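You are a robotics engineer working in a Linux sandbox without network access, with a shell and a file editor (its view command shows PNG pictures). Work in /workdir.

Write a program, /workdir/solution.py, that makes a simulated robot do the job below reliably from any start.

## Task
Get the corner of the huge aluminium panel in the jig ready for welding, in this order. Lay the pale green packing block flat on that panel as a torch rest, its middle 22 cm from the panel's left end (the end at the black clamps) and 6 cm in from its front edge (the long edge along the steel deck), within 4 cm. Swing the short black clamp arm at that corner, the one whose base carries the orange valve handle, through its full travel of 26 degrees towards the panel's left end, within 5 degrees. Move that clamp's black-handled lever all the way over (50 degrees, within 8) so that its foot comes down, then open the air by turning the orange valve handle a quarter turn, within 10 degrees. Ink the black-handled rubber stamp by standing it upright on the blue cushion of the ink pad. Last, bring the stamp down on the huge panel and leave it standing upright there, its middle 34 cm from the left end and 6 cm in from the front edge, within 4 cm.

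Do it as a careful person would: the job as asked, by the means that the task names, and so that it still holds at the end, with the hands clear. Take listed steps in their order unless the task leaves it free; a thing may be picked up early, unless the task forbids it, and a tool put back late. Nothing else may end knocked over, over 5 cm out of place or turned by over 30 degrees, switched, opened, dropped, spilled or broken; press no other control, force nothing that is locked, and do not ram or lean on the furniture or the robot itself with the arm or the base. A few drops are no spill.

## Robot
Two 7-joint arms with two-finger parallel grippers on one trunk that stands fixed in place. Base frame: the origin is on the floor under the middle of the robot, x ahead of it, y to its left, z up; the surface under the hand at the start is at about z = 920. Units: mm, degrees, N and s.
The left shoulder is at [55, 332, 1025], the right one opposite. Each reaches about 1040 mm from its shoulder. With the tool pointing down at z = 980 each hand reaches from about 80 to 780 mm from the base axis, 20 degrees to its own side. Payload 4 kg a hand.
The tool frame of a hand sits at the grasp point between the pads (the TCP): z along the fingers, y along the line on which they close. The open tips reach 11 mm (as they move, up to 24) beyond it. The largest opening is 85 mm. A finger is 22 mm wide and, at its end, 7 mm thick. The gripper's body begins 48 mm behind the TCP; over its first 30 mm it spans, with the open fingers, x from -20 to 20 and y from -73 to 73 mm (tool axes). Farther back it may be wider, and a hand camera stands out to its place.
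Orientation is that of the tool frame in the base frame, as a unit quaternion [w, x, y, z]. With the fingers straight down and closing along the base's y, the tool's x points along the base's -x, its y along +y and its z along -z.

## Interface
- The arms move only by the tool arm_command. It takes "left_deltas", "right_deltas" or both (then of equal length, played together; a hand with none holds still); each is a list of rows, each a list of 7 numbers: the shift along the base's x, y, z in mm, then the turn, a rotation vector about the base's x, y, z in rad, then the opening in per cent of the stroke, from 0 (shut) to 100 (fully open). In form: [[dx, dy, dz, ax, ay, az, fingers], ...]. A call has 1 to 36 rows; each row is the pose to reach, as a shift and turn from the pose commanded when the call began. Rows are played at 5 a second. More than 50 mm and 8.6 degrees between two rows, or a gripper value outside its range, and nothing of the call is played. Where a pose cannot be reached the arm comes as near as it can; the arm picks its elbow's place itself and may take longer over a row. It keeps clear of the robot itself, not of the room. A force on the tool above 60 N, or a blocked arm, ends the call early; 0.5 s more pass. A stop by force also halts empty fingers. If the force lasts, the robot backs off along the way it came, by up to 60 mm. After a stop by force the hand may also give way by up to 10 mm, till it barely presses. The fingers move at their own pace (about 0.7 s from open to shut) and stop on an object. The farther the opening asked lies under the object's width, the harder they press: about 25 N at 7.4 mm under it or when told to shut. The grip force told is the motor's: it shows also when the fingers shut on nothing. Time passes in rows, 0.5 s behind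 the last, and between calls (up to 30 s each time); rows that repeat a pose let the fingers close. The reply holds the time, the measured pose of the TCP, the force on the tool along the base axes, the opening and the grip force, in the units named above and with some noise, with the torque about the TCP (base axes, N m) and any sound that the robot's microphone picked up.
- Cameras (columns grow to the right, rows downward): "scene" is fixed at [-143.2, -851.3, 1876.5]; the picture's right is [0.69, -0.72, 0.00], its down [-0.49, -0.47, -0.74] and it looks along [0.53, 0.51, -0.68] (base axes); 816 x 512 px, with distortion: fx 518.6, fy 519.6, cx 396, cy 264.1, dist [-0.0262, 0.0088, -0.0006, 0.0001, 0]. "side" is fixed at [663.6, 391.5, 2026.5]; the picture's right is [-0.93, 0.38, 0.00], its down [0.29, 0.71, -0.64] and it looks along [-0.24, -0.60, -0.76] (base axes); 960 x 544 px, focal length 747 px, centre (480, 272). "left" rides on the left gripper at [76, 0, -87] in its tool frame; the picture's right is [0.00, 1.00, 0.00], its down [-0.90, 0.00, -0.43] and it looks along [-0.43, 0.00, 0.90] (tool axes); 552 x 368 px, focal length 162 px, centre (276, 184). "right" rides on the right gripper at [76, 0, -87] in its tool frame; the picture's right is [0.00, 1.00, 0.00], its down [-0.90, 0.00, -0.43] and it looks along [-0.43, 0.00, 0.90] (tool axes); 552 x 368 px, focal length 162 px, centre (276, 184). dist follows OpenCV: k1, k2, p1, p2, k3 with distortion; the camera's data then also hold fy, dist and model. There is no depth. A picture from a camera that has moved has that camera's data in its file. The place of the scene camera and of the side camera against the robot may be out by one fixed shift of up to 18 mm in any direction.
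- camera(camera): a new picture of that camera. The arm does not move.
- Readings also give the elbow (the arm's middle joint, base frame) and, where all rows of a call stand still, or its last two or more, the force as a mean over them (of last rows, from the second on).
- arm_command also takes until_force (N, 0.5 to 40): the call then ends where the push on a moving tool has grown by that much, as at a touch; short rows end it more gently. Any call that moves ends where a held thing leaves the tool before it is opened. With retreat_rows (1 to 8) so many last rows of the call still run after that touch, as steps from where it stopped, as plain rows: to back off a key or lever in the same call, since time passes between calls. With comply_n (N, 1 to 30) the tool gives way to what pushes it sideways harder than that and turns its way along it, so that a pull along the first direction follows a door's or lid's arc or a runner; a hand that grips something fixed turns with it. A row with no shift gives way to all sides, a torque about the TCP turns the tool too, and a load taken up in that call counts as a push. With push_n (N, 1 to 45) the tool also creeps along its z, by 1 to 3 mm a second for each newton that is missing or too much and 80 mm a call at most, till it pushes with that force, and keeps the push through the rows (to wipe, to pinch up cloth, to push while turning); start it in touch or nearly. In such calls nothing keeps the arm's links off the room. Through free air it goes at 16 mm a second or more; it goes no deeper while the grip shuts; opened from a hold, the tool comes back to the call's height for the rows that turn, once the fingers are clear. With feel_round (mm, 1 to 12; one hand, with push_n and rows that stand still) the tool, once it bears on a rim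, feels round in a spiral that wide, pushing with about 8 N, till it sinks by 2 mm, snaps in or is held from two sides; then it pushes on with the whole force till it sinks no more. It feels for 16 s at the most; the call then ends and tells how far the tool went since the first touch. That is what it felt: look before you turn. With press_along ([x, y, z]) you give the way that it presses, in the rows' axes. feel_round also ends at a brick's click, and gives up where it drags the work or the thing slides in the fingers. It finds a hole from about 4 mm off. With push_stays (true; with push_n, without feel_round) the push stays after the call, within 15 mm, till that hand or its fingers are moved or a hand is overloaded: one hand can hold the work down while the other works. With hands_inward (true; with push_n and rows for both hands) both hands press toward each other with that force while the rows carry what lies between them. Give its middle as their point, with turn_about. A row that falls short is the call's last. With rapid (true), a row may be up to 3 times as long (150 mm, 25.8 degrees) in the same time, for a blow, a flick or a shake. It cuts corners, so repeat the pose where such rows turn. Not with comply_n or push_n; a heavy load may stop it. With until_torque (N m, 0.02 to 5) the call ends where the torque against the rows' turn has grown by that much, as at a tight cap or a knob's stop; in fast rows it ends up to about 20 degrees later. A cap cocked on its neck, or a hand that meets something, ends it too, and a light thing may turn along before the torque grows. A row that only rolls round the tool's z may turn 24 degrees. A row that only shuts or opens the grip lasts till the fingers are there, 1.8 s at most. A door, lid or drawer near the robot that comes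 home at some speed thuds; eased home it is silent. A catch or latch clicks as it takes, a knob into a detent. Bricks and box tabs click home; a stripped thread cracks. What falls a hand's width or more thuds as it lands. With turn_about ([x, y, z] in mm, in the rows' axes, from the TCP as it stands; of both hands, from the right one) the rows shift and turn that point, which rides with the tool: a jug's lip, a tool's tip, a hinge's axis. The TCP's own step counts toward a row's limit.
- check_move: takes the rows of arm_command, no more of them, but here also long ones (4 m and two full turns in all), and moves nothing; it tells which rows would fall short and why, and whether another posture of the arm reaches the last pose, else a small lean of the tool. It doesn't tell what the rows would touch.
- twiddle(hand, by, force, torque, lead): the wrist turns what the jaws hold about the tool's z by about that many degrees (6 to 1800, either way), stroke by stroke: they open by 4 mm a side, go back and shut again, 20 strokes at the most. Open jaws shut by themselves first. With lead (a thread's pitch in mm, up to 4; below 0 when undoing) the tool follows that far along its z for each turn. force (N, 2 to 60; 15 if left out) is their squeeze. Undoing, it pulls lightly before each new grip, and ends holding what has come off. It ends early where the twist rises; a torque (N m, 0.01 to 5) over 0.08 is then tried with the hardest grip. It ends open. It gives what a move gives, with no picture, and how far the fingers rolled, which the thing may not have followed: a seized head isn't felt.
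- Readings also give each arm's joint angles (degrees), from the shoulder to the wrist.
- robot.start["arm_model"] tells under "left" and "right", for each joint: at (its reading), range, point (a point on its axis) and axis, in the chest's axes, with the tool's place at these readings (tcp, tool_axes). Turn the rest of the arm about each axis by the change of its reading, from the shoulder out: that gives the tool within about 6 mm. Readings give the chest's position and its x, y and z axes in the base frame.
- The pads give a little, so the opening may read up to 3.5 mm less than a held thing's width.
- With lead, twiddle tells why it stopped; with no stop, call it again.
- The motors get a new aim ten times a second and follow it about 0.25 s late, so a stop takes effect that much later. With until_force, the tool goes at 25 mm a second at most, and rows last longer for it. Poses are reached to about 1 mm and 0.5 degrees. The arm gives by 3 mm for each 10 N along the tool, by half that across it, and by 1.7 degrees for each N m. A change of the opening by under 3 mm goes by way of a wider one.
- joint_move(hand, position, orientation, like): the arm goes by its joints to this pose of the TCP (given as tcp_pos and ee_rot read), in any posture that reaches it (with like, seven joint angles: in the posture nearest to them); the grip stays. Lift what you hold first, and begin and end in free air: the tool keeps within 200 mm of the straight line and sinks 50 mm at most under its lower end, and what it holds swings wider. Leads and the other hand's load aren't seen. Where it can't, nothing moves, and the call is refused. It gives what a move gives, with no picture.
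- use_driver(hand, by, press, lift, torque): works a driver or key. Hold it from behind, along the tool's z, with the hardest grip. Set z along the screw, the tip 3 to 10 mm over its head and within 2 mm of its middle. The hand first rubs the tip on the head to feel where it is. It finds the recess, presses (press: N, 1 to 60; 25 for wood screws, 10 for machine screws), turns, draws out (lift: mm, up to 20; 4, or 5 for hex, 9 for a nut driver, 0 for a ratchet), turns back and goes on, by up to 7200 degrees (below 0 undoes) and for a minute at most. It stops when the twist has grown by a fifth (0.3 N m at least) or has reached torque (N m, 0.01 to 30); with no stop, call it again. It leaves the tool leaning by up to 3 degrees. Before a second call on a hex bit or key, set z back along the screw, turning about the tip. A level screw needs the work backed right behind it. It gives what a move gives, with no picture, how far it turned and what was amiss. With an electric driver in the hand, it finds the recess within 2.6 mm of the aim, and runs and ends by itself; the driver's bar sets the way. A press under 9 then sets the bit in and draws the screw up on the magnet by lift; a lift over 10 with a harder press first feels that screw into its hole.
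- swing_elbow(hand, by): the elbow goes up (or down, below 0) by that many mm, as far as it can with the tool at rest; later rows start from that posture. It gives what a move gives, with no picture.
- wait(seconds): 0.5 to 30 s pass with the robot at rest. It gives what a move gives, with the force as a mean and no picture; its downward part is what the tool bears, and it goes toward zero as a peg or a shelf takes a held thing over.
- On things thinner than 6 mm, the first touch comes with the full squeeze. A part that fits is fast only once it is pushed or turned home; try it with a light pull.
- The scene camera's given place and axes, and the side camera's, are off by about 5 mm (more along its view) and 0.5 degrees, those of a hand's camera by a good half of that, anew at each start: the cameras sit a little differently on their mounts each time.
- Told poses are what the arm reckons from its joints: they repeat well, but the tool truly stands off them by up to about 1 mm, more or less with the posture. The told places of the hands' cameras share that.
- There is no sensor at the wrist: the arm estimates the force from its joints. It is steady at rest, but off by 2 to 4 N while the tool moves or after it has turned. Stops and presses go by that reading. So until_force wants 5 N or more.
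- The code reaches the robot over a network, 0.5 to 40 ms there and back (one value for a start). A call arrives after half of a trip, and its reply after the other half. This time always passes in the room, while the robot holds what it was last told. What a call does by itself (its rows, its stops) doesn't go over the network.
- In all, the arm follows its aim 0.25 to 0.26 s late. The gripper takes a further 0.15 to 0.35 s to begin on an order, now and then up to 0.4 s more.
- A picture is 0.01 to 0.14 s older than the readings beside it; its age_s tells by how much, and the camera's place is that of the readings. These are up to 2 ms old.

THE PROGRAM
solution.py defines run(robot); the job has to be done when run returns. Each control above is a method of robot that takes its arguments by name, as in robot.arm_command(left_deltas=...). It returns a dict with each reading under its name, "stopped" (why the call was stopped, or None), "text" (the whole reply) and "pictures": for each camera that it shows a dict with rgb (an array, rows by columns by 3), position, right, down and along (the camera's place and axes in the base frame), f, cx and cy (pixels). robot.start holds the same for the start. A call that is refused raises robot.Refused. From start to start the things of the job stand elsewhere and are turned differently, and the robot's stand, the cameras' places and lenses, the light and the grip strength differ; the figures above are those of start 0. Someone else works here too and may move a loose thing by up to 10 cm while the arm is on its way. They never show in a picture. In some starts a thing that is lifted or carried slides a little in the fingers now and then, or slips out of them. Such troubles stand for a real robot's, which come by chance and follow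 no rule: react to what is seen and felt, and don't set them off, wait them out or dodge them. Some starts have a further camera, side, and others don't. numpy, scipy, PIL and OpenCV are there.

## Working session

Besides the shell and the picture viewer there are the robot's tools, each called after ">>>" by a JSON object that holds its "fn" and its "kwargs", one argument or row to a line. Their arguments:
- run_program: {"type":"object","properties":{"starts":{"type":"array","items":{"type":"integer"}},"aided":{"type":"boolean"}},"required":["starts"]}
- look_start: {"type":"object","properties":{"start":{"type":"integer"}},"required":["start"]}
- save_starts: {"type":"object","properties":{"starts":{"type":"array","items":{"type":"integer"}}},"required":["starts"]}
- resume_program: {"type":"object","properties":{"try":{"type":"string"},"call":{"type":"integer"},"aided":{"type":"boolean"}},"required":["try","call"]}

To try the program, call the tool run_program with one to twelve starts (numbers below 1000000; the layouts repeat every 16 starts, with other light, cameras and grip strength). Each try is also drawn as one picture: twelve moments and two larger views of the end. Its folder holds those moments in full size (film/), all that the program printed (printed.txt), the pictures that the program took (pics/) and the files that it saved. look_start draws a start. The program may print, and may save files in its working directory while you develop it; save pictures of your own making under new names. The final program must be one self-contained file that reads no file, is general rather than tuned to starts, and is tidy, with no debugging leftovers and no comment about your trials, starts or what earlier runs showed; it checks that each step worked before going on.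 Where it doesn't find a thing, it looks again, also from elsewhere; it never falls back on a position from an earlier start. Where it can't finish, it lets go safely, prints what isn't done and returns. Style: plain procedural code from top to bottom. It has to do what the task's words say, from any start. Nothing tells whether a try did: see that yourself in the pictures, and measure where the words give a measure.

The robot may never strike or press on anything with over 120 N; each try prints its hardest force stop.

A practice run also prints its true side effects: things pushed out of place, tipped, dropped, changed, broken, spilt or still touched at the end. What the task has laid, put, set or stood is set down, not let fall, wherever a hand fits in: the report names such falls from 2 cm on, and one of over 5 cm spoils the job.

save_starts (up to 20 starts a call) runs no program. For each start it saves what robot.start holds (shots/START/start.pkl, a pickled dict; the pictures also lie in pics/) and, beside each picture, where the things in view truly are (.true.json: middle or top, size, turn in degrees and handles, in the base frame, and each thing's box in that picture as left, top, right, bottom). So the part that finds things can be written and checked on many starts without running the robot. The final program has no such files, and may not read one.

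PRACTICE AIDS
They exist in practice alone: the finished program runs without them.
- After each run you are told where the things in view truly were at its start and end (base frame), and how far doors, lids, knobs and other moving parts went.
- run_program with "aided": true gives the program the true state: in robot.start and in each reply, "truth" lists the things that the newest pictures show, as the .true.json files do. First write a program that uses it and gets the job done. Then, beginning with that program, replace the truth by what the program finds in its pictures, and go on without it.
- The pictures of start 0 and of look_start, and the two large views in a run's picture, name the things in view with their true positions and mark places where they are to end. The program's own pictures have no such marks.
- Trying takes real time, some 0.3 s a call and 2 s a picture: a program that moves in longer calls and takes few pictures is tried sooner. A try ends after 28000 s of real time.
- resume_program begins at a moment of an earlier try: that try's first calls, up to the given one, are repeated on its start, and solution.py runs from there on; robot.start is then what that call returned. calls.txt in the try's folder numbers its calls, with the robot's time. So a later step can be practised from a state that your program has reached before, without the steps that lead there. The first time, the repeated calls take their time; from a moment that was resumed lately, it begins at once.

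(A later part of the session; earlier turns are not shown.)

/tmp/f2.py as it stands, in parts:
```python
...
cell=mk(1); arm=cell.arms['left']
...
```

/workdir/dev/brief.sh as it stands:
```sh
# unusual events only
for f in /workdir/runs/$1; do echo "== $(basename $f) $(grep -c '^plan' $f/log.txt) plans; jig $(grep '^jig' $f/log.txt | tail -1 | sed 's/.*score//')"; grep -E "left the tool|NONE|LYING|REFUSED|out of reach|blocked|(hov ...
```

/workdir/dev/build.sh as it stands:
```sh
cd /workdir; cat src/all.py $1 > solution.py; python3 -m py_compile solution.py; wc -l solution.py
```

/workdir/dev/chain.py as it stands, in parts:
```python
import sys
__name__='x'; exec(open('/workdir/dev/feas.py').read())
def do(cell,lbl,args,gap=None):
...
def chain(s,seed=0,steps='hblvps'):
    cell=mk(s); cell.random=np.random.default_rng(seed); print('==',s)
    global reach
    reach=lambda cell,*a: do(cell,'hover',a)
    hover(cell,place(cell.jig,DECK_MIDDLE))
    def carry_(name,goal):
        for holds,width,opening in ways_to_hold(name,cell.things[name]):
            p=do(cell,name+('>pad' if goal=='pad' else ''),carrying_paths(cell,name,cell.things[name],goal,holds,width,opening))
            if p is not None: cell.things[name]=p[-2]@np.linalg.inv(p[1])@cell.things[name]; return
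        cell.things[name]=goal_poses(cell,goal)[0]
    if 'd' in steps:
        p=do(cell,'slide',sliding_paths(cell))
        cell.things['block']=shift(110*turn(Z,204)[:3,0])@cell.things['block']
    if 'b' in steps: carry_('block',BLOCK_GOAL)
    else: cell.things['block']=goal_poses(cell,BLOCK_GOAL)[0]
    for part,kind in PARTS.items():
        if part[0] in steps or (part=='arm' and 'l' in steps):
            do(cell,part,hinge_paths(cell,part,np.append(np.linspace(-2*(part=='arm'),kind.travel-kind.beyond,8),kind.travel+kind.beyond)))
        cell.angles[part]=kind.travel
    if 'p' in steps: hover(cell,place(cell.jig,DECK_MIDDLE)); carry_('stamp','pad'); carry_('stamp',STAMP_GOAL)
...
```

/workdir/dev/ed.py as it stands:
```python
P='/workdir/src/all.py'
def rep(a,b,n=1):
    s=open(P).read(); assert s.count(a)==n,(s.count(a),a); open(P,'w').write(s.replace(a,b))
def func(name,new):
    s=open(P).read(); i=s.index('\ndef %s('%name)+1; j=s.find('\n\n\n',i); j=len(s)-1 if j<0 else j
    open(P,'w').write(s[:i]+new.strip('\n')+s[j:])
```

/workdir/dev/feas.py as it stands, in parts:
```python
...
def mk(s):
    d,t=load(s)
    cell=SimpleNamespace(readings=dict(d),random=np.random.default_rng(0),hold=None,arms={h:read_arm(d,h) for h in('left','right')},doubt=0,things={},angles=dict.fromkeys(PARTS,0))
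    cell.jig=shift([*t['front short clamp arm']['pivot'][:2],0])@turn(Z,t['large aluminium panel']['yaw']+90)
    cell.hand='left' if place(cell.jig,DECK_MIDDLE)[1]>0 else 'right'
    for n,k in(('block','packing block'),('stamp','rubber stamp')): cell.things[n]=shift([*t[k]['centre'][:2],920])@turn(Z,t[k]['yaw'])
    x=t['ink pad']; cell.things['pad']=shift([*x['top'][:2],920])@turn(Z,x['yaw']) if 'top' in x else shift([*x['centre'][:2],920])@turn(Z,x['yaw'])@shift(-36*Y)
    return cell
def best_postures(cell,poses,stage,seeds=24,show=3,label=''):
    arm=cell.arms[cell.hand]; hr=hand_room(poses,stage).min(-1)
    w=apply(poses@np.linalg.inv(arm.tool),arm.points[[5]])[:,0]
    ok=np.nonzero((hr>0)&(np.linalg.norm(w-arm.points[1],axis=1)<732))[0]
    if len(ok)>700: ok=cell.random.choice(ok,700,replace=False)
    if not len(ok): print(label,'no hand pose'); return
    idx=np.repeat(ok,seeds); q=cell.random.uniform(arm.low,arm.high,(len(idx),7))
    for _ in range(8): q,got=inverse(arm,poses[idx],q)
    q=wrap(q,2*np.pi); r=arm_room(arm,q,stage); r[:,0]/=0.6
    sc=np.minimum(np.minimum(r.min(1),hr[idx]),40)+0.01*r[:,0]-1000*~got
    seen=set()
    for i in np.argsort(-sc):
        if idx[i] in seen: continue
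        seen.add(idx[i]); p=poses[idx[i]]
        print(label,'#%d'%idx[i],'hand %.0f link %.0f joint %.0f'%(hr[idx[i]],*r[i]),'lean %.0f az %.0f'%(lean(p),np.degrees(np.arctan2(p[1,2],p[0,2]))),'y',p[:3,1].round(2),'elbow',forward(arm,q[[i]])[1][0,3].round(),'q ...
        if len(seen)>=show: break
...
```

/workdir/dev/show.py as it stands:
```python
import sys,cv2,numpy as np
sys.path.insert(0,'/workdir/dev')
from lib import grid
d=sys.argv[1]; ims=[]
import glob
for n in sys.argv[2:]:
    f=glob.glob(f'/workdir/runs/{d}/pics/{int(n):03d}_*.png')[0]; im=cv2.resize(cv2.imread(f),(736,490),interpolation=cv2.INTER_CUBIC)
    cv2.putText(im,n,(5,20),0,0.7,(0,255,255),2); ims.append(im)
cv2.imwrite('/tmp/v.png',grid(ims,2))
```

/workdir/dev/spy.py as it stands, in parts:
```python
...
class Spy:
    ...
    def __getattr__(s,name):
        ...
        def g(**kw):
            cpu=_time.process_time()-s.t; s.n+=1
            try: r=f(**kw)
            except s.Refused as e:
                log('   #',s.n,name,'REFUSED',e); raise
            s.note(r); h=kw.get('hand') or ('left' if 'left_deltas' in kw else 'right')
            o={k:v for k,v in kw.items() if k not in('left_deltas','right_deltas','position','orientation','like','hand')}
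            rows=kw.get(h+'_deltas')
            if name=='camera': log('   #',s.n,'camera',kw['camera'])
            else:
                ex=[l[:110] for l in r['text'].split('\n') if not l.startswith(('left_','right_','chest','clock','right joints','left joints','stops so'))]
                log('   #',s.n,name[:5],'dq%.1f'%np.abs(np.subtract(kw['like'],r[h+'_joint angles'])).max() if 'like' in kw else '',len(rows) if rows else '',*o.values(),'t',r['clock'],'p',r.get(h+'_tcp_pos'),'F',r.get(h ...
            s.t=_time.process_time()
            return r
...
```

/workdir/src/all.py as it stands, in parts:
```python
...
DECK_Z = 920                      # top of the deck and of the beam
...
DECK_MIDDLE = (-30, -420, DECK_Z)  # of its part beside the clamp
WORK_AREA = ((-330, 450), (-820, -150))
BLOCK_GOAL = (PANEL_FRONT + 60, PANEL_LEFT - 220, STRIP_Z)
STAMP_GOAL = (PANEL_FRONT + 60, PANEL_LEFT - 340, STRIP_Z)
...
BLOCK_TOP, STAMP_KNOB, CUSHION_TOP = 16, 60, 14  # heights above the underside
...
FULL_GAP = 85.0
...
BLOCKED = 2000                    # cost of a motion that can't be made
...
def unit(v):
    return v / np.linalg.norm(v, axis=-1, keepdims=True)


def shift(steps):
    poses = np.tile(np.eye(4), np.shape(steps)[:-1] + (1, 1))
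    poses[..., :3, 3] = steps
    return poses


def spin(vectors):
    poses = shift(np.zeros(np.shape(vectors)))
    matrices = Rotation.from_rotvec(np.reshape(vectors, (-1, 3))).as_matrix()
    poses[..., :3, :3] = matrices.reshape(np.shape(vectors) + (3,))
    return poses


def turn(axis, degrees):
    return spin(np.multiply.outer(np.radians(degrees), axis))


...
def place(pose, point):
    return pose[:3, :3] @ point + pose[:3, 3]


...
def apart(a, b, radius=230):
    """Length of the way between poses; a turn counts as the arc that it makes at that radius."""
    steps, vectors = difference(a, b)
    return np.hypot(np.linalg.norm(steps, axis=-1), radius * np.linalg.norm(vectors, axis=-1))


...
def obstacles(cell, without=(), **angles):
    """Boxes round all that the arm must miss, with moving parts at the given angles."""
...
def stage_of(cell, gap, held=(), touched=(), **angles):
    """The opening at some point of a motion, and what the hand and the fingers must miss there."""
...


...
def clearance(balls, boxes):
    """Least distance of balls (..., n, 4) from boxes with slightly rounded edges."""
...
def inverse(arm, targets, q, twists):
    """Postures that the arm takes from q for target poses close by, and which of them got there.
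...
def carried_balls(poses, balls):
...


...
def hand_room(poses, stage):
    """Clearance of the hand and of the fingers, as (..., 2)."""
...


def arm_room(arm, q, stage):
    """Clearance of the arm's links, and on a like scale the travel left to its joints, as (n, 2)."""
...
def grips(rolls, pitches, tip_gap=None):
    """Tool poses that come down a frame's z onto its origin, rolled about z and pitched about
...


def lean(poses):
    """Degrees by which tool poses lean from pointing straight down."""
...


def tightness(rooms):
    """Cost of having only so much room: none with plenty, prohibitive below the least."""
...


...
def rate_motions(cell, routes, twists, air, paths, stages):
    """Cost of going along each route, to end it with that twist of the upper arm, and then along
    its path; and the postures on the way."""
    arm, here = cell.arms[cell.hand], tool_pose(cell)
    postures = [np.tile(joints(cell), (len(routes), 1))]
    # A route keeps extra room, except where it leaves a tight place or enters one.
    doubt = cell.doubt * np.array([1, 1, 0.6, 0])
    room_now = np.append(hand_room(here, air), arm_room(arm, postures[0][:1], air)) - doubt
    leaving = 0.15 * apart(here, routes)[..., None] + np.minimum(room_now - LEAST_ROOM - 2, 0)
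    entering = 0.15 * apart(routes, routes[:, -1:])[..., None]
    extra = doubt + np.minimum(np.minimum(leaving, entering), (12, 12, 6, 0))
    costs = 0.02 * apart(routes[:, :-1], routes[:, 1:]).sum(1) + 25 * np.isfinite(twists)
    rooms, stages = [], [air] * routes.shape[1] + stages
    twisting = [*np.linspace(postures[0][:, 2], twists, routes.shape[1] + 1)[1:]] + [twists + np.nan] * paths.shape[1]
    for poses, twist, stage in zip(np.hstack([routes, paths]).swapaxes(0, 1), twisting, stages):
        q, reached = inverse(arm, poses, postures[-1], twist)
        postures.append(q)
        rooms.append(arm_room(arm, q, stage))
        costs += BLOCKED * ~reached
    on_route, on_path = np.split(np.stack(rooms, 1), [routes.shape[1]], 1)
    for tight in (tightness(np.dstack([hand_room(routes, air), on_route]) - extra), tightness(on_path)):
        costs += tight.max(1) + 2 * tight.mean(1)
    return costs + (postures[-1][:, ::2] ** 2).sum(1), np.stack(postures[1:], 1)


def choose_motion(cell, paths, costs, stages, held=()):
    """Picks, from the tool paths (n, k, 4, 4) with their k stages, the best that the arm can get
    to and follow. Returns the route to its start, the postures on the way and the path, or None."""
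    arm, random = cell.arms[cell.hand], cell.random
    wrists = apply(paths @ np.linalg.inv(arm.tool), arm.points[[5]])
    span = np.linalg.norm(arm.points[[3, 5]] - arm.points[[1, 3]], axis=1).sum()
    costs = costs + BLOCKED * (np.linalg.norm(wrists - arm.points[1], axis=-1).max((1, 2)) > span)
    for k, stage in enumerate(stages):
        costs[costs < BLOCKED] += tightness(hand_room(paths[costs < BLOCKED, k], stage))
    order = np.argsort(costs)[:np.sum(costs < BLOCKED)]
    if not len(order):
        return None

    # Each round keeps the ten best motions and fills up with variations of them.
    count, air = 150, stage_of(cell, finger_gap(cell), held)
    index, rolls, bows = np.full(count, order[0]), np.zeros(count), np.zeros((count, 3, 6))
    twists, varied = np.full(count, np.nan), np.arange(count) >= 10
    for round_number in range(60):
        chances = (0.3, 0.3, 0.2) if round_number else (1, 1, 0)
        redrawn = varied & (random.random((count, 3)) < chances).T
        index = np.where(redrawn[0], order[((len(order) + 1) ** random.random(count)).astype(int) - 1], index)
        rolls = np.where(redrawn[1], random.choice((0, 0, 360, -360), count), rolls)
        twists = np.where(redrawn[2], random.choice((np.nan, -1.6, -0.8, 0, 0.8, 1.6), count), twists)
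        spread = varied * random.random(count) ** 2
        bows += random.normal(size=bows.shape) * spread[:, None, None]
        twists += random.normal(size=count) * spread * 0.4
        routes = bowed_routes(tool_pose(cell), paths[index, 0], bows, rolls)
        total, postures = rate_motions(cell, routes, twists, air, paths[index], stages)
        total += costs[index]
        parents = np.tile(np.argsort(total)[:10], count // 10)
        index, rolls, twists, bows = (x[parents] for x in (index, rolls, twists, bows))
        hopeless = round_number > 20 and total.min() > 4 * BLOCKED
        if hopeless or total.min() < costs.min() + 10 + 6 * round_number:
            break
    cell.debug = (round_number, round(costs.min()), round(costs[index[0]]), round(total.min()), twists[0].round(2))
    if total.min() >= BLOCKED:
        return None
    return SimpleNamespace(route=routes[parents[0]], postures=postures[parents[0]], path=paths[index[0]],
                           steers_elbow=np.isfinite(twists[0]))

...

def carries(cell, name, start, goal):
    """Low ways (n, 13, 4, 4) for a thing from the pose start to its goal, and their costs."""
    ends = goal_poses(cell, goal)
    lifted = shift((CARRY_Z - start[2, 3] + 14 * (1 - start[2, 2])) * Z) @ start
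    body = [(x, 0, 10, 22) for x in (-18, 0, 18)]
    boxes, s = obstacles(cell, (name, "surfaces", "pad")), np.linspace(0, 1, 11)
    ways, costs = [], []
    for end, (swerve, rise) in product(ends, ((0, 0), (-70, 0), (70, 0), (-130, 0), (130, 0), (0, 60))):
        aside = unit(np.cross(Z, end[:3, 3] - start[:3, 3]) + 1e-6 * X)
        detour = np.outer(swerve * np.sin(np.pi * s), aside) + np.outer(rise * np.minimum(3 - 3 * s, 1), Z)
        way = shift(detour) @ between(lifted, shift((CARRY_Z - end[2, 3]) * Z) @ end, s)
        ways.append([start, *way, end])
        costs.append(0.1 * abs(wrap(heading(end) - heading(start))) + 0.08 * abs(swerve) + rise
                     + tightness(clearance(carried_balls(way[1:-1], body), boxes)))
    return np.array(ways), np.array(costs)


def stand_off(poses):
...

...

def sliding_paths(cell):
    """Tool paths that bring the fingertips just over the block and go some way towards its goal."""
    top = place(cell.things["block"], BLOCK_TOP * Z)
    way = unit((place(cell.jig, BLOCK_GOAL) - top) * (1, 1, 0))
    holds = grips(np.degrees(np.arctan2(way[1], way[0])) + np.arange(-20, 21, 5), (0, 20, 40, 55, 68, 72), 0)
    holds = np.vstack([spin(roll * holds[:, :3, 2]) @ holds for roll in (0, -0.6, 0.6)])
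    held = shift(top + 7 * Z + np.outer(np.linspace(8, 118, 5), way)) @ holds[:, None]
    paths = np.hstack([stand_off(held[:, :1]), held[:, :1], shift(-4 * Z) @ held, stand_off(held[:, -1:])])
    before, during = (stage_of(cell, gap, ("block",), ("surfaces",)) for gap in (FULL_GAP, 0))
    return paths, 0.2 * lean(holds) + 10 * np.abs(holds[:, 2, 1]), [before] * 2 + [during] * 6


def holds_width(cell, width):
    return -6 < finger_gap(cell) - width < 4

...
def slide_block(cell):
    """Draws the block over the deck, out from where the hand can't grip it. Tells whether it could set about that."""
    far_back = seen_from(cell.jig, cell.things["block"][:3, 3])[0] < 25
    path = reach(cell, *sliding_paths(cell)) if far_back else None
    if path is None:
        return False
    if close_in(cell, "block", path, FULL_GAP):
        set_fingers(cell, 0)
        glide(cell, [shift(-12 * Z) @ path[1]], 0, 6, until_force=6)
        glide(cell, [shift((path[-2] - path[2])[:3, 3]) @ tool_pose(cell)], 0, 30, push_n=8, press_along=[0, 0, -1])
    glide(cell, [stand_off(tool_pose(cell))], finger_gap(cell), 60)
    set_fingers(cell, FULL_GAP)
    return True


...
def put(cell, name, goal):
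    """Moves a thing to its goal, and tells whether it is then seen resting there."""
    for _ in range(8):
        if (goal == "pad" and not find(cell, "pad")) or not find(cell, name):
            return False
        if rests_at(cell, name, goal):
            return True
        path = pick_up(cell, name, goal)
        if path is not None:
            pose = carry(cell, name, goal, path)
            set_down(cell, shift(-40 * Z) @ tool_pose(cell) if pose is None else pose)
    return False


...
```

```bash
cd /workdir && PYTHONPATH=dev python3 - <<'E'
from ed import *
func('sliding_paths','''
def sliding_paths(cell):
    """Tool paths that bring the fingertips just over the block and go on to the deck's front."""
    block = cell.things["block"]
    way = place(cell.jig, DECK_FRONT) - block[:3, 3]
    slide = shift(np.outer(np.linspace(0, 1, 7), way))
    holds = grips(np.degrees(np.arctan2(way[1], way[0])) + np.arange(-10, 11, 5), (0, 20, 40, 55, 68, 72), 0)
    holds = np.vstack([spin(roll * holds[:, :3, 2]) @ holds for roll in (0, -0.6, 0.6)])
    held = slide @ shift(block[:3, 3] + (BLOCK_TOP + 7) * Z + 8 * unit(way)) @ holds[:, None]
    paths = np.hstack([stand_off(held[:, :1]), held[:, :1], shift(-4 * Z) @ held, stand_off(held[:, -1:])])
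    costs = crowding(cell, "block", slide[1:] @ block) + 0.2 * lean(holds) + 10 * np.abs(holds[:, 2, 1])
    before, during = (stage_of(cell, gap, ("block",), ("surfaces",)) for gap in (FULL_GAP, 0))
    return paths, costs, [before] * 2 + [during] * (len(slide) + 1)
''')
rep('''def carries(cell, name, start, goal):''','''def crowding(cell, name, way, passed_over=()):
    """Cost of how closely a thing passes other things on a way."""
    body = carried_balls(way, [(x, 0, 10, 22) for x in (-18, 0, 18)])
    return tightness(clearance(body, obstacles(cell, (name, "surfaces", *passed_over))))


def carries(cell, name, start, goal):''')
rep('''    body = [(x, 0, 10, 22) for x in (-18, 0, 18)]
    boxes, s = obstacles(cell, (name, "surfaces", "pad")), np.linspace(0, 1, 11)
    ways, costs = [], []
''','''    s, ways, costs = np.linspace(0, 1, 11), [], []
''')
rep("+ tightness(clearance(carried_balls(way[1:-1], body), boxes)))",'+ crowding(cell, name, way[1:-1], ("pad",)))')
rep('''WORK_AREA = ((-330, 450), (-820, -150))
''','''DECK_FRONT = (90, -340, DECK_Z)    # a place on it that the hand gets at from any side
WORK_AREA = ((-330, 450), (-820, -150))  # x and y between which loose things are looked for
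''')
rep("[0] < 25\n","[0] < DECK_FRONT[0] - 30\n")
rep('''    """Cost of going along each route, to end it with that twist of the upper arm, and then along
    its path; and the postures on the way."""''','''    """Costs of going along each route, to end it with that twist of the upper arm, and of then
    following its path; and the postures on the way."""''')
s=open(P).read()
rep(s[s.index("    costs = 0.02 * apart(routes[:, :-1]"):s.index("\n\n\ndef choose_motion")],
'''    rooms, stages = [], [air] * routes.shape[1] + stages
    twisting = [*np.linspace(postures[0][:, 2], twists, routes.shape[1] + 1)[1:]] + [twists + np.nan] * paths.shape[1]
    for poses, twist, stage in zip(np.hstack([routes, paths]).swapaxes(0, 1), twisting, stages):
        q, reached = inverse(arm, poses, postures[-1], twist)
        postures.append(q)
        rooms.append(np.minimum(arm_room(arm, q, stage), np.where(reached, np.inf, 0)[:, None]))
    on_route, on_path = np.split(np.stack(rooms, 1), [routes.shape[1]], 1)
    route_costs, path_costs = (tight.max(1) + 2 * tight.mean(1) for tight in (
        tightness(np.dstack([hand_room(routes, air), on_route]) - extra), tightness(on_path)))
    route_costs += 0.02 * apart(routes[:, :-1], routes[:, 1:]).sum(1) + 25 * np.isfinite(twists)
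    return route_costs, path_costs + (postures[-1][:, ::2] ** 2).sum(1), np.stack(postures[1:], 1)''')
rep('''        total, postures = rate_motions(cell, routes, twists, air, paths[index], stages)
        total += costs[index]
        parents = np.tile(np.argsort(total)[:10], count // 10)
''','''        route_costs, path_costs, postures = rate_motions(cell, routes, twists, air, paths[index], stages)
        total = route_costs + path_costs + costs[index]
        parents = np.tile([*np.argsort(total)[:6], *np.argsort(total - 0.98 * route_costs)[:4]], count // 10)
''')
rep("    # Each round keeps the ten best motions and fills up with variations of them.\n","    # Each round keeps ten motions, the best in all and those best on their path, and adds variations of them.\n")
rep("hopeless = round_number > 20 and total.min() > 4 * BLOCKED","hopeless = round_number > 15 and path_costs.min() > 3 * BLOCKED")
E
sed -i 's/shift(110\*turn(Z,204)\[:3,0\])/shift(190*turn(Z,195.5)[:3,0])/' dev/chain.py
(python3 dev/chain.py 1:0:dblvp 1:1:dblvp > /tmp/a.txt &  python3 dev/chain.py 1:2:dblvp 1:3:dblvp > /tmp/b.txt; wait); cat /tmp/a.txt /tmp/b.txt | grep -v -E "hover|None 0s"
```

```text
== 1
  slide NONE 90 (59, 12, 53, 3712, np.float64(-0.89)) 22s
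  block NONE 1872 (16, 51, 97, 15164, np.float64(-0.83)) 7s
  block NONE 1872 (16, 51, 118, 14070, np.float64(-0.66)) 7s
  block 10.0 40.0 40.0 109.0 -1.06 lean 30 room [18, 29, 13, 18] at [12, 12, 2, 14] q [-102, 53, -60, 59, 30, 60, -151] 4s
  arm 8.0 27.0 30.0 79.0 -0.67 lean 46 room [28, 56, 84, 20] at [5, 4, 0, 0] q [-112, 45, -38, 40, -19, 106, 13] 3s
  lever 3.0 1.0 5.0 23.0 nan lean 21 room [34, 19, 73, 30] at [9, 9, 4, 0] q [-116, -1, -44, 58, 5, 102, -62] 1s
  valve 21.0 26.0 64.0 160.0 0.49 lean 28 room [11, 21, 32, 9] at [1, 2, 4, 4] q [-3, 36, 28, 43, 11, 110, 124] 8s
  stamp>pad 15.0 49.0 61.0 147.0 -1.7 lean 74 room [26, 33, 5, 54] at [13, 1, 12, 12] q [-119, 86, -97, 84, 101, 24, -15] 6s
  stamp 9.0 49.0 60.0 111.0 nan lean 74 room [26, 47, 7, 24] at [1, 1, 1, 14] q [-102, 83, -93, 54, 85, 22, 1] 4s
== 1
  slide NONE 90 (59, 12, 53, 3712, np.float64(-0.88)) 22s
  block NONE 1872 (16, 51, 118, 14070, np.float64(-0.66)) 7s
  block NONE 1872 (16, 51, 97, 15441, np.float64(-0.83)) 7s
  block 10.0 40.0 40.0 105.0 -1.18 lean 30 room [18, 29, 15, 15] at [12, 12, 2, 14] q [-103, 56, -67, 59, 38, 62, -155] 5s
  arm 7.0 27.0 30.0 76.0 -0.68 lean 46 room [28, 56, 84, 20] at [5, 4, 0, 0] q [-112, 46, -39, 40, -19, 106, 13] 4s
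  lever 4.0 1.0 5.0 28.0 nan lean 48 room [25, 28, 69, 21] at [9, 9, 10, 10] q [-144, -1, -21, 78, -49, 103, -115] 2s
  valve 23.0 26.0 64.0 169.0 0.48 lean 28 room [11, 21, 32, 9] at [1, 2, 4, 4] q [-3, 36, 27, 43, 11, 110, 123] 9s
  stamp>pad 18.0 49.0 61.0 156.0 -1.69 lean 74 room [26, 33, 5, 54] at [13, 1, 12, 12] q [-119, 86, -96, 84, 101, 23, -15] 10s
  stamp 13.0 49.0 79.0 132.0 nan lean 80 room [14, 42, 9, 20] at [1, 13, 2, 14] q [-104, 87, -93, 63, 132, 19, -43] 6s
== 1
  slide NONE 90 (59, 12, 53, 3712, np.float64(-0.88)) 22s
  block NONE 1872 (16, 51, 118, 14088, np.float64(-0.66)) 7s
  block NONE 1872 (16, 51, 118, 14069, np.float64(-0.66)) 7s
  block 9.0 40.0 40.0 103.0 -1.17 lean 30 room [18, 29, 15, 16] at [12, 12, 2, 14] q [-103, 55, -66, 59, 37, 62, -154] 4s
  arm 7.0 27.0 30.0 75.0 -0.69 lean 46 room [28, 56, 83, 20] at [5, 4, 0, 0] q [-112, 46, -39, 40, -18, 106, 13] 3s
  lever 6.0 1.0 3.0 41.0 nan lean 34 room [41, 26, 83, 17] at [9, 9, 10, 0] q [-137, 7, -35, 59, -31, 108, -134] 2s
  valve 23.0 26.0 64.0 171.0 0.46 lean 28 room [11, 21, 33, 9] at [1, 2, 4, 4] q [-3, 36, 26, 43, 12, 110, 123] 8s
  stamp>pad 19.0 49.0 85.0 165.0 -1.57 lean 80 room [15, 34, 7, 41] at [13, 1, 1, 12] q [-120, 86, -89, 72, 26, 21, 61] 9s
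  stamp 11.0 49.0 80.0 124.0 nan lean 80 room [15, 45, 8, 25] at [1, 13, 2, 14] q [-104, 83, -83, 50, 26, 15, 54] 5s
== 1
  slide NONE 90 (59, 12, 53, 3712, np.float64(-0.88)) 22s
  block NONE 1872 (16, 51, 118, 14067, np.float64(-0.66)) 8s
  block NONE 1872 (16, 51, 118, 14069, np.float64(-0.66)) 8s
  block 9.0 40.0 40.0 103.0 -1.18 lean 30 room [18, 29, 15, 15] at [12, 12, 2, 14] q [-104, 56, -67, 59, 38, 63, -155] 4s
  arm 7.0 27.0 30.0 77.0 -0.67 lean 46 room [28, 56, 84, 20] at [5, 4, 0, 0] q [-112, 45, -38, 40, -19, 106, 13] 3s
  lever 5.0 1.0 5.0 35.0 nan lean 32 room [40, 20, 78, 20] at [9, 9, 10, 0] q [-135, 4, -32, 60, -30, 107, -148] 2s
  valve 23.0 26.0 64.0 168.0 0.44 lean 28 room [11, 21, 33, 9] at [1, 2, 4, 4] q [-4, 36, 24, 43, 12, 110, 123] 10s
  stamp>pad 14.0 49.0 61.0 140.0 -1.69 lean 74 room [26, 33, 5, 47] at [13, 1, 12, 12] q [-119, 86, -96, 78, 72, 24, 15] 7s
  stamp 18.0 49.0 60.0 132.0 -1.6 lean 74 room [26, 47, 6, 24] at [1, 1, 2, 14] q [-103, 83, -91, 54, 83, 21, 1] 8s
```

```bash
cd /workdir && python3 - <<'E' | sed 's/  */ /g'
__name__='x'; exec(open('/workdir/dev/feas.py').read())
cell=mk(1); arm=cell.arms['left']
for DECK_FRONT in ((90,-340,920),(90,-325,920)):
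  paths,costs,stages=sliding_paths(cell)
  hr=np.stack([hand_room(paths[:,k],s) for k,s in enumerate(stages)],1).min(2)
  tw=np.radians(np.arange(-120,-60,2.)); idx=np.repeat(np.arange(len(paths)),len(tw)); T=np.tile(tw,len(paths))
  q=np.tile(np.radians([-90,75,-70,45,30,45,40]),(len(idx),1))
  for _ in range(4): q,ok=inverse(arm,paths[idx,0],q,T)
  R=[]
  for k,s in enumerate(stages):
    q,g=inverse(arm,paths[idx,k],q,T+np.nan); ok&=g; R.append(arm_room(arm,q,s)[:,0]/0.6)
  R=np.stack(R,1); sc=np.minimum(R.min(1),hr.min(1)[idx]+5)-100*~ok; seen=set()
  for i in np.argsort(-sc):
    if idx[i] not in seen and len(seen)<4: seen.add(idx[i]); p=paths[idx[i],0]; print(idx[i],'hand',hr[idx[i]].round(),R[i,:5].round(),'lean %.0f az %.0f'%(lean(p),np.degrees(np.arctan2(p[1,2],p[0,2]))),np.degrees(T[i]).round())
E
```

```text
64 hand [20. 10. 10. 9. 14. 20. 20. 14. 1. 38.] [28. 7. 9. 8. 7.] lean 68 az 5 -98.0
70 hand [32. 21. 18. 15. 20. 20. 20. 14. 1. 21.] [23. 4. 6. 6. 6.] lean 68 az 10 -98.0
46 hand [-1. 3. 3. 6. 20. 20. 20. 20. 3. 43.] [16. 2. 4. 5. 6.] lean 68 az 15 -98.0
47 hand [-1. 3. 0. 6. 12. 12. 12. 12. -4. 31.] [20. 4. 2. 2. 4.] lean 72 az 15 -94.0
64 hand [31. 20. 17. 17. 20. 20. 20. 14. 1. 8.] [24. 5. 7. 7. 7.] lean 68 az 10 -98.0
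40 hand [-2. 3. 3. 7. 20. 20. 20. 20. 3. 43.] [18. 2. 4. 6. 7.] lean 68 az 15 -98.0
41 hand [-2. 2. -0. 8. 12. 12. 12. 12. -4. 31.] [22. 11. 8. 9. 12.] lean 72 az 15 -92.0
10 hand [15. 4. 3. 2. 15. 15. 15. 12. -1. 35.] [15. 1. 1. 1. 2.] lean 68 az 15 -100.0
```

```bash
cd /workdir && PYTHONPATH=dev python3 - <<'E'
from ed import *
rep("    slide = shift(np.outer(np.linspace(0, 1, 7), way))\n","    slide = shift(np.outer(np.linspace(0, min(np.linalg.norm(way), 130), 6), unit(way)))\n")
rep("and go on to the deck's front","and go on towards the deck's front")
rep("np.arange(-10, 11, 5), (0, 20, 40, 55, 68, 72), 0)","np.arange(-12, 13, 4), (0, 20, 40, 55, 69, 72), 0)")
s=open('dev/chain.py').read()
s=s.replace("""        cell.things['block']=shift(190*turn(Z,195.5)[:3,0])@cell.things['block']""","""        cell.things['block']=shift(130*turn(Z,195.5)[:3,0])@cell.things['block']
        p=do(cell,'slide',sliding_paths(cell))
        cell.things['block']=shift(60*turn(Z,195.5)[:3,0])@cell.things['block']""")
s=s.replace("print('==',s)","print('==',s); cell.jig=shift(np.append(cell.random.normal(size=2)*3*(seed>0),0))@cell.jig; print(cell.jig[:2,3].round())")
open('dev/chain.py','w').write(s)
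E
(python3 dev/chain.py 1:0:d 1:1:d 1:4:d 1:6:d > /tmp/a.txt &  python3 dev/chain.py 1:2:d 1:3:d 1:5:d 1:7:d > /tmp/b.txt; wait); cat /tmp/a.txt /tmp/b.txt | grep -v -E "hover|None 0s|=="
```

```text
[411. 650.]
  slide 28.0 14.0 85.0 189.0 -1.62 lean 69 room [11, 39, 5, 51] at [3, 5, 1, 1] q [-101, 84, -92, 48, 29, 52, 98] 11s
  slide 1.0 7.0 10.0 21.0 nan lean 40 room [57, 22, 24, 62] at [7, 1, 0, 8] q [-104, 55, -64, 59, 25, 55, 37] 1s
[412. 652.]
  slide 31.0 16.0 116.0 211.0 -1.52 lean 72 room [12, 40, 7, 54] at [2, 0, 1, 8] q [-105, 83, -87, 56, 21, 42, 101] 12s
  slide 1.0 8.0 11.0 21.0 nan lean 40 room [57, 21, 26, 64] at [2, 1, 1, 8] q [-102, 53, -57, 57, 16, 55, 44] 1s
[409. 649.]
  slide 25.0 14.0 85.0 170.0 nan lean 69 room [11, 39, 5, 55] at [3, 5, 1, 1] q [75, -84, 85, 51, 31, 52, 97] 10s
  slide 1.0 7.0 11.0 20.0 nan lean 40 room [55, 21, 31, 62] at [2, 1, 0, 2] q [72, -58, 110, 58, 27, 59, 41] 1s
[414. 655.]
  slide 33.0 19.0 113.0 222.0 -1.63 lean 69 room [9, 36, 5, 48] at [4, 5, 1, 1] q [-100, 84, -93, 44, 29, 55, 100] 14s
  slide 1.0 9.0 12.0 23.0 nan lean 40 room [58, 21, 23, 62] at [2, 1, 0, 8] q [-104, 56, -65, 59, 26, 55, 37] 1s
[412. 648.]
  slide 51.0 12.0 76.0 179.0 -1.59 lean 69 room [12, 40, 5, 53] at [3, 5, 1, 1] q [-102, 83, -90, 49, 28, 50, 98] 19s
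  slide 1.0 7.0 10.0 21.0 nan lean 40 room [57, 21, 30, 62] at [2, 1, 0, 8] q [-104, 56, -64, 57, 24, 57, 40] 1s
[417. 642.]
  slide 19.0 8.0 48.0 128.0 -1.54 lean 69 room [16, 45, 7, 54] at [3, 5, 1, 8] q [-103, 82, -88, 53, 26, 45, 96] 7s
  slide 1.0 5.0 9.0 19.0 nan lean 40 room [53, 23, 27, 62] at [7, 1, 0, 8] q [-103, 53, -60, 60, 20, 52, 38] 1s
[409. 646.]
  slide 29.0 11.0 70.0 190.0 -1.66 lean 69 room [13, 41, 6, 54] at [3, 5, 1, 1] q [-102, 85, -95, 50, 33, 51, 95] 11s
  slide 1.0 7.0 10.0 20.0 nan lean 40 room [58, 22, 28, 60] at [2, 1, 0, 8] q [-105, 57, -68, 58, 29, 57, 36] 1s
[411. 651.]
  slide NONE 126 (59, 15, 66, 3871, np.float64(-0.88)) 23s
  slide 2.0 8.0 14.0 25.0 nan lean 55 room [25, 21, 27, 75] at [7, 1, 2, 8] q [-93, 47, -10, 65, -52, 60, 97] 1s
```

```bash
cd /workdir && PYTHONPATH=dev python3 - <<'E'
from ed import *
rep("    for _ in range(8):\n        if (goal","    for _ in range(10):\n        if (goal")
E
sed -i "s/'stops so'))/'stops so','hardest'))/" dev/spy.py; sed -i 's/left the tool|/left the tool|leant|/' dev/brief.sh; sh dev/build.sh dev/spy.py
```

```text
1189 solution.py
```

>>> {"fn": "run_program", "kwargs": {
  "starts": [17],
  "aided": true
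}}

```text
start 17: the program ran to its end; ended at 771 s after 385 calls; force stops 0; side effects: stamp tipped; picture: runs/018_start17/film.png
truly, at the start (base frame, mm): packing block middle [505.0, 1041.0, 928.0], turned -61.0 degrees; large aluminium panel middle [-850.0, 2150.0, 895.0], turned 90.0 degrees; front short clamp arm middle [336.0, 690.0, 1123.0], turned to -26.0 degrees (shut 0.0, open -26.0); front short clamp lever middle [222.0, 793.0, 1215.0], turned to 0.0 degrees (shut 0.0, open 50.0); orange air valve lever middle [485.0, 603.0, 1111.0], turned to 0.0 degrees (shut 0.0, open 90.0); rubber stamp middle [358.0, 1092.0, 957.0], turned -67.0 degrees; ink pad top [393.0, 1225.0, 934.0], turned -54.0 degrees; front long clamp foot middle [402.0, -233.0, 1005.0], slid to 0.0 (shut 0.0, open 44.0); front long clamp lever middle [366.0, -138.0, 1233.0], turned to 0.0 degrees (shut 0.0, open 70.0); front short clamp foot middle [163.0, 785.0, 1007.0], slid to 0.0 (shut 0.0, open 44.0)
truly, at the end (base frame, mm): packing block middle [123.0, 869.0, 951.0], turned -90.0 degrees; large aluminium panel middle [-850.0, 2150.0, 895.0], turned 90.0 degrees; front short clamp arm middle [326.0, 653.0, 1123.0], turned to -0.0 degrees (shut 0.0, open -26.0); front short clamp lever middle [151.0, 698.0, 1170.0], turned to 50.0 degrees (shut 0.0, open 50.0); orange air valve lever middle [513.0, 631.0, 1111.0], turned to 90.0 degrees (shut 0.0, open 90.0); rubber stamp middle [392.0, 1116.0, 934.0], turned -100.0 degrees; ink pad top [393.0, 1225.0, 934.0], turned -54.0 degrees; front long clamp foot middle [402.0, -233.0, 1005.0], slid to 0.0 (shut 0.0, open 44.0); front long clamp lever middle [366.0, -138.0, 1233.0], turned to 0.0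 degrees (shut 0.0, open 70.0); ink pad middle [422.0, 1246.0, 928.0], turned -54.0 degrees; front short clamp foot middle [129.0, 662.0, 964.0], slid to 42.6 (shut 0.0, open 44.0)
truly, parts that move: front short clamp arm turns from 0 (shut) to -26 (open) degrees: -26 at the start, -26 to 0 on the way, -0 at the end; front short clamp lever turns from 0 (shut) to 50 (open) degrees: 0 at the start, 0 to 50 on the way, 50 at the end; orange air valve lever turns from 0 (shut) to 90 (open) degrees: 0 at the start, 0 to 90 on the way, 90 at the end; front long clamp foot slides from 0 (shut) to 44 (open) mm: 0 at the start, 0 to 0 on the way, 0 at the end; front long clamp lever turns from 0 (shut) to 70 (open) degrees: 0 at the start, 0 to 0 on the way, 0 at the end; front short clamp foot slides from 0 (shut) to 44 (open) mm: 0 at the start, 0 to 42.6 on the way, 42.6 at the end; front long clamp arm turns from 0 (shut) to -55 (open) degrees: 0 at the start, 0 to 0 on the way, 0 at the end
Done: find the jig
Done: lay the packing block on the panel
Done: swing the short clamp arm
Done: move the clamp's lever over
Done: open the air valve
Not done: ink the stamp; stand the stamp on the panel; confirm that block and stamp are in place
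```

```bash
cd /workdir && sh dev/brief.sh '018_*' | head -24; awk '/work valve/{f=1} f' runs/018_start17/log.txt | grep -v -E "camera|joint" | head -24 | cut -c1-170;  ls runs/018_start17/pics | grep png | tr '\n' ' ' | sed 's/.png//g; s/_left//g' | cut -c1-260
```

```text
== 018_start17 37 plans; jig  42.9 err [-2.  0.]
plan (1872, 15) NONE 4.0 21.0 22.0 52.0 nan
plan (1872, 15) NONE 4.0 21.0 22.0 52.0 nan
plan (1872, 15) NONE 59.0 57.0 57.0 5870.0 -1.19
plan (1872, 15) NONE 16.0 53.0 94.0 17012.0 nan
plan (1872, 15) NONE 16.0 53.0 94.0 17198.0 -0.46
   # 42 arm_c  10 9 t 124.7 p [119.0, 869.1, 968.3] F [-0.8, -0.6, 0.4] gap 72.2  stopped in row 7 (left hand): the force on the tool changed by as much as was asked; the commanded pose now 
plan (2016, 15) NONE 22.0 26.0 64.0 167.0 0.48
plan (12, 14) NONE 16.0 60.0 70.0 8555.0 nan
plan (2016, 15) NONE 16.0 60.0 70.0 8555.0 nan
plan (12, 14) NONE 59.0 60.0 65.0 3766.0 -1.77
plan (2016, 15) NONE 59.0 60.0 65.0 3766.0 -1.77
plan (12, 14) NONE 49.0 50.0 139.0 223.0 -1.57
plan (2016, 15) NONE 49.0 50.0 139.0 223.0 -1.57
plan (12, 14) NONE 16.0 60.0 70.0 7377.0 nan
plan (2016, 15) NONE 16.0 60.0 70.0 7377.0 nan
plan (12, 14) NONE 59.0 59.0 65.0 4547.0 -1.65
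plan (2016, 15) NONE 59.0 59.0 65.0 4547.0 -1.65
plan (12, 14) NONE 59.0 60.0 65.0 4664.0 -1.61
plan (2016, 15) NONE 59.0 60.0 65.0 4664.0 -1.61
spot stamp  [ 334. 1093.  932.] 28 LYING fit 0.63 err 63 dyaw -52 ([392.0, 1116.0, 934.0], -100.0, 89)
plan (144, 15) NONE 11.0 49.0 66.0 122.0 nan
spot stamp  [ 356. 1122.  932.] 78 LYING fit 0.62 err 36 dyaw -2 ([392.0, 1116.0, 934.0], -100.0, 89)
plan (144, 15) NONE 1.0 21.0 21.0 33.0 nan
work valve -> True
spot pad  [ 390. 1221.  920.] 126 up fit 0.67 err 5 dyaw 0 
spot stamp  [ 354. 1093.  920.] 112 up fit 0.67 err 4 dyaw -1 
rests_at stamp pad -> False
plan (2016, 15) NONE 22.0 26.0 64.0 167.0 0.48
plan (2880, 15) lean 74 14.0 49.0 61.0 143.0 -1.69
   # 119 arm_c  5 t 317.7 p [313.8, 1065.1, 1019.5] F [1.3, -2.4, 2.2] gap 59.9 q [-120, 84, -94, 76, 62, 23, 23] 
spot stamp  [ 360. 1092.  920.] 115 up fit 0.78 err 2 dyaw 2 
   # 121 arm_c  3 10 t 319.9 p [333.6, 1074.8, 1002.9] F [-0.1, 0.0, 0.3] gap 59.9 q [-117, 86, -92, 74, 63, 21, 24] 
spot stamp  [ 359. 1092.  920.] 111 up fit 0.80 err 1 dyaw -2 
   # 123 arm_c  2 10 t 321.7 p [344.6, 1080.9, 993.0] F [-1.9, 0.8, 0.7] gap 59.9 q [-115, 86, -92, 72, 63, 21, 25] 
spot stamp  [ 359. 1093.  920.] 114 up fit 0.78 err 2 dyaw 1 
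   # 125 arm_c  2 10 t 323.5 p [354.9, 1089.3, 981.5] F [-0.5, 0.4, -1.4] gap 59.9 q [-114, 88, -92, 70, 63, 20, 26] 
spot stamp  [ 359. 1091.  920.] 114 up fit 0.76 err 2 dyaw 1 
close_in stamp -> True
   # 127 arm_c  5 t 326.2 p [354.7, 1089.1, 982.0] F [0.4, -0.4, -0.4] gap 27.8 q [-114, 88, -92, 70, 63, 20, 26] 
   # 128 arm_c  6 t 327.9 p [357.0, 1114.5, 1020.3] F [0.4, -0.4, -0.7] gap 27.8 q [-111, 83, -92, 65, 64, 22, 22] 
   # 129 arm_c  3 t 329.0 p [360.6, 1128.4, 1019.6] F [-0.9, 0.1, -1.3] gap 27.8 q [-109, 83, -91, 63, 64, 21, 21] 
   # 130 arm_c  2 t 330.0 p [364.0, 1139.5, 1018.8] F [0.1, -0.7, 0.2] gap 27.8 q [-108, 83, -90, 61, 64, 20, 20] 
   # 131 arm_c  3 t 331.1 p [367.8, 1153.3, 1020.8] F [0.5, -1.2, -0.5] gap 27.8 q [-106, 82, -88, 58, 64, 19, 19] 
   # 132 arm_c  3 t 332.2 p [370.9, 1165.9, 1019.1] F [0.0, -1.8, -1.1] gap 27.8 q [-104, 82, -88, 55, 64, 19, 19] 
   # 133 arm_c  3 t 333.3 p [376.1, 1178.4, 1019.5] F [-0.4, -1.0, -0.9] gap 27.8 q [-102, 82, -87, 52, 64, 19, 18] 
   # 134 arm_c  3 t 334.4 p [377.8, 1191.3, 1019.9] F [-0.8, -0.3, -0.9] gap 27.8 q [-100, 82, -86, 49, 64, 19, 18] 
   # 135 arm_c  3 t 335.5 p [382.7, 1204.2, 1019.9] F [-0.2, -0.3, -1.3] gap 27.8 q [-98, 82, -85, 46, 64, 18, 17] 
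000 000_right 000_scene 000_side 008 009 010 021 024 026 028 036 039 041 043 046 056 112 132 133 134 145 148 150 152 163 164_scene 178 179 189 192 194 196 207 208_scene 223 224 235 237 239 241 250 251_scene 264 265 276 278 280 282 294 295_scene 309 310 321 323
```

```bash
cd /workdir && python3 dev/show.py 018_start17 163 152; n=$(grep -n -m1 "934.0\], -100.0, 89" runs/018_start17/log.txt | cut -d: -f1); sed -n "$((n-16)),${n}p" runs/018_start17/log.txt | grep -v camera | sed 's/ q \[[^]]*\]//' | cut -c1-170; grep "spot pad  \|spot pad NOT" runs/018_start17/log.txt | head -5
```

```text
spot stamp  [ 361. 1093.  920.] 114 up fit 0.78 err 1 dyaw -1 
   # 369 arm_c  2 10 t 749.2 p [345.1, 1081.1, 992.8] F [1.1, 0.1, -0.1] gap 59.9 
spot stamp  [ 361. 1093.  920.] 117 up fit 0.76 err 1 dyaw 2 
   # 371 arm_c  2 10 t 751.0 p [355.9, 1089.1, 981.6] F [0.5, 0.4, -0.2] gap 59.9 
spot stamp  [ 362. 1094.  920.] 113 up fit 0.75 err 2 dyaw -2 
close_in stamp -> True
   # 373 arm_c  5 t 753.8 p [355.8, 1089.0, 981.8] F [0.0, 1.0, -0.4] gap 27.8 
   # 374 arm_c  7 t 755.7 p [390.3, 1102.9, 1019.4] F [1.1, 0.8, -1.0] gap 0.0 
   # 375 arm_c  5 t 757.8 p [390.7, 1102.5, 1019.5] F [1.0, 0.8, -0.7] gap 43.7 
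   # 376 arm_c  6 t 759.5 p [357.7, 1074.9, 1057.3] F [0.0, 0.8, -0.9] gap 43.7 
spot pad  [ 395. 1226.  920.] 127 up fit 0.67 err 3 dyaw 1 
spot stamp  [ 334. 1093.  932.] 28 LYING fit 0.63 err 63 dyaw -52 ([392.0, 1116.0, 934.0], -100.0, 89)
spot pad  [ 390. 1221.  920.] 126 up fit 0.67 err 5 dyaw 0 
spot pad NOT SEEN ([393.0, 1225.0, 934.0], -54.0, None)
spot pad  [ 396. 1248.  920.] 123 up fit 0.83 err 23 dyaw -3 ([393.0, 1225.0, 934.0], -54.0, None)
spot pad  [ 393. 1223.  920.] 124 up fit 0.94 err 2 dyaw -2 
spot pad NOT SEEN ([393.0, 1225.0, 934.0], -54.0, None)
```

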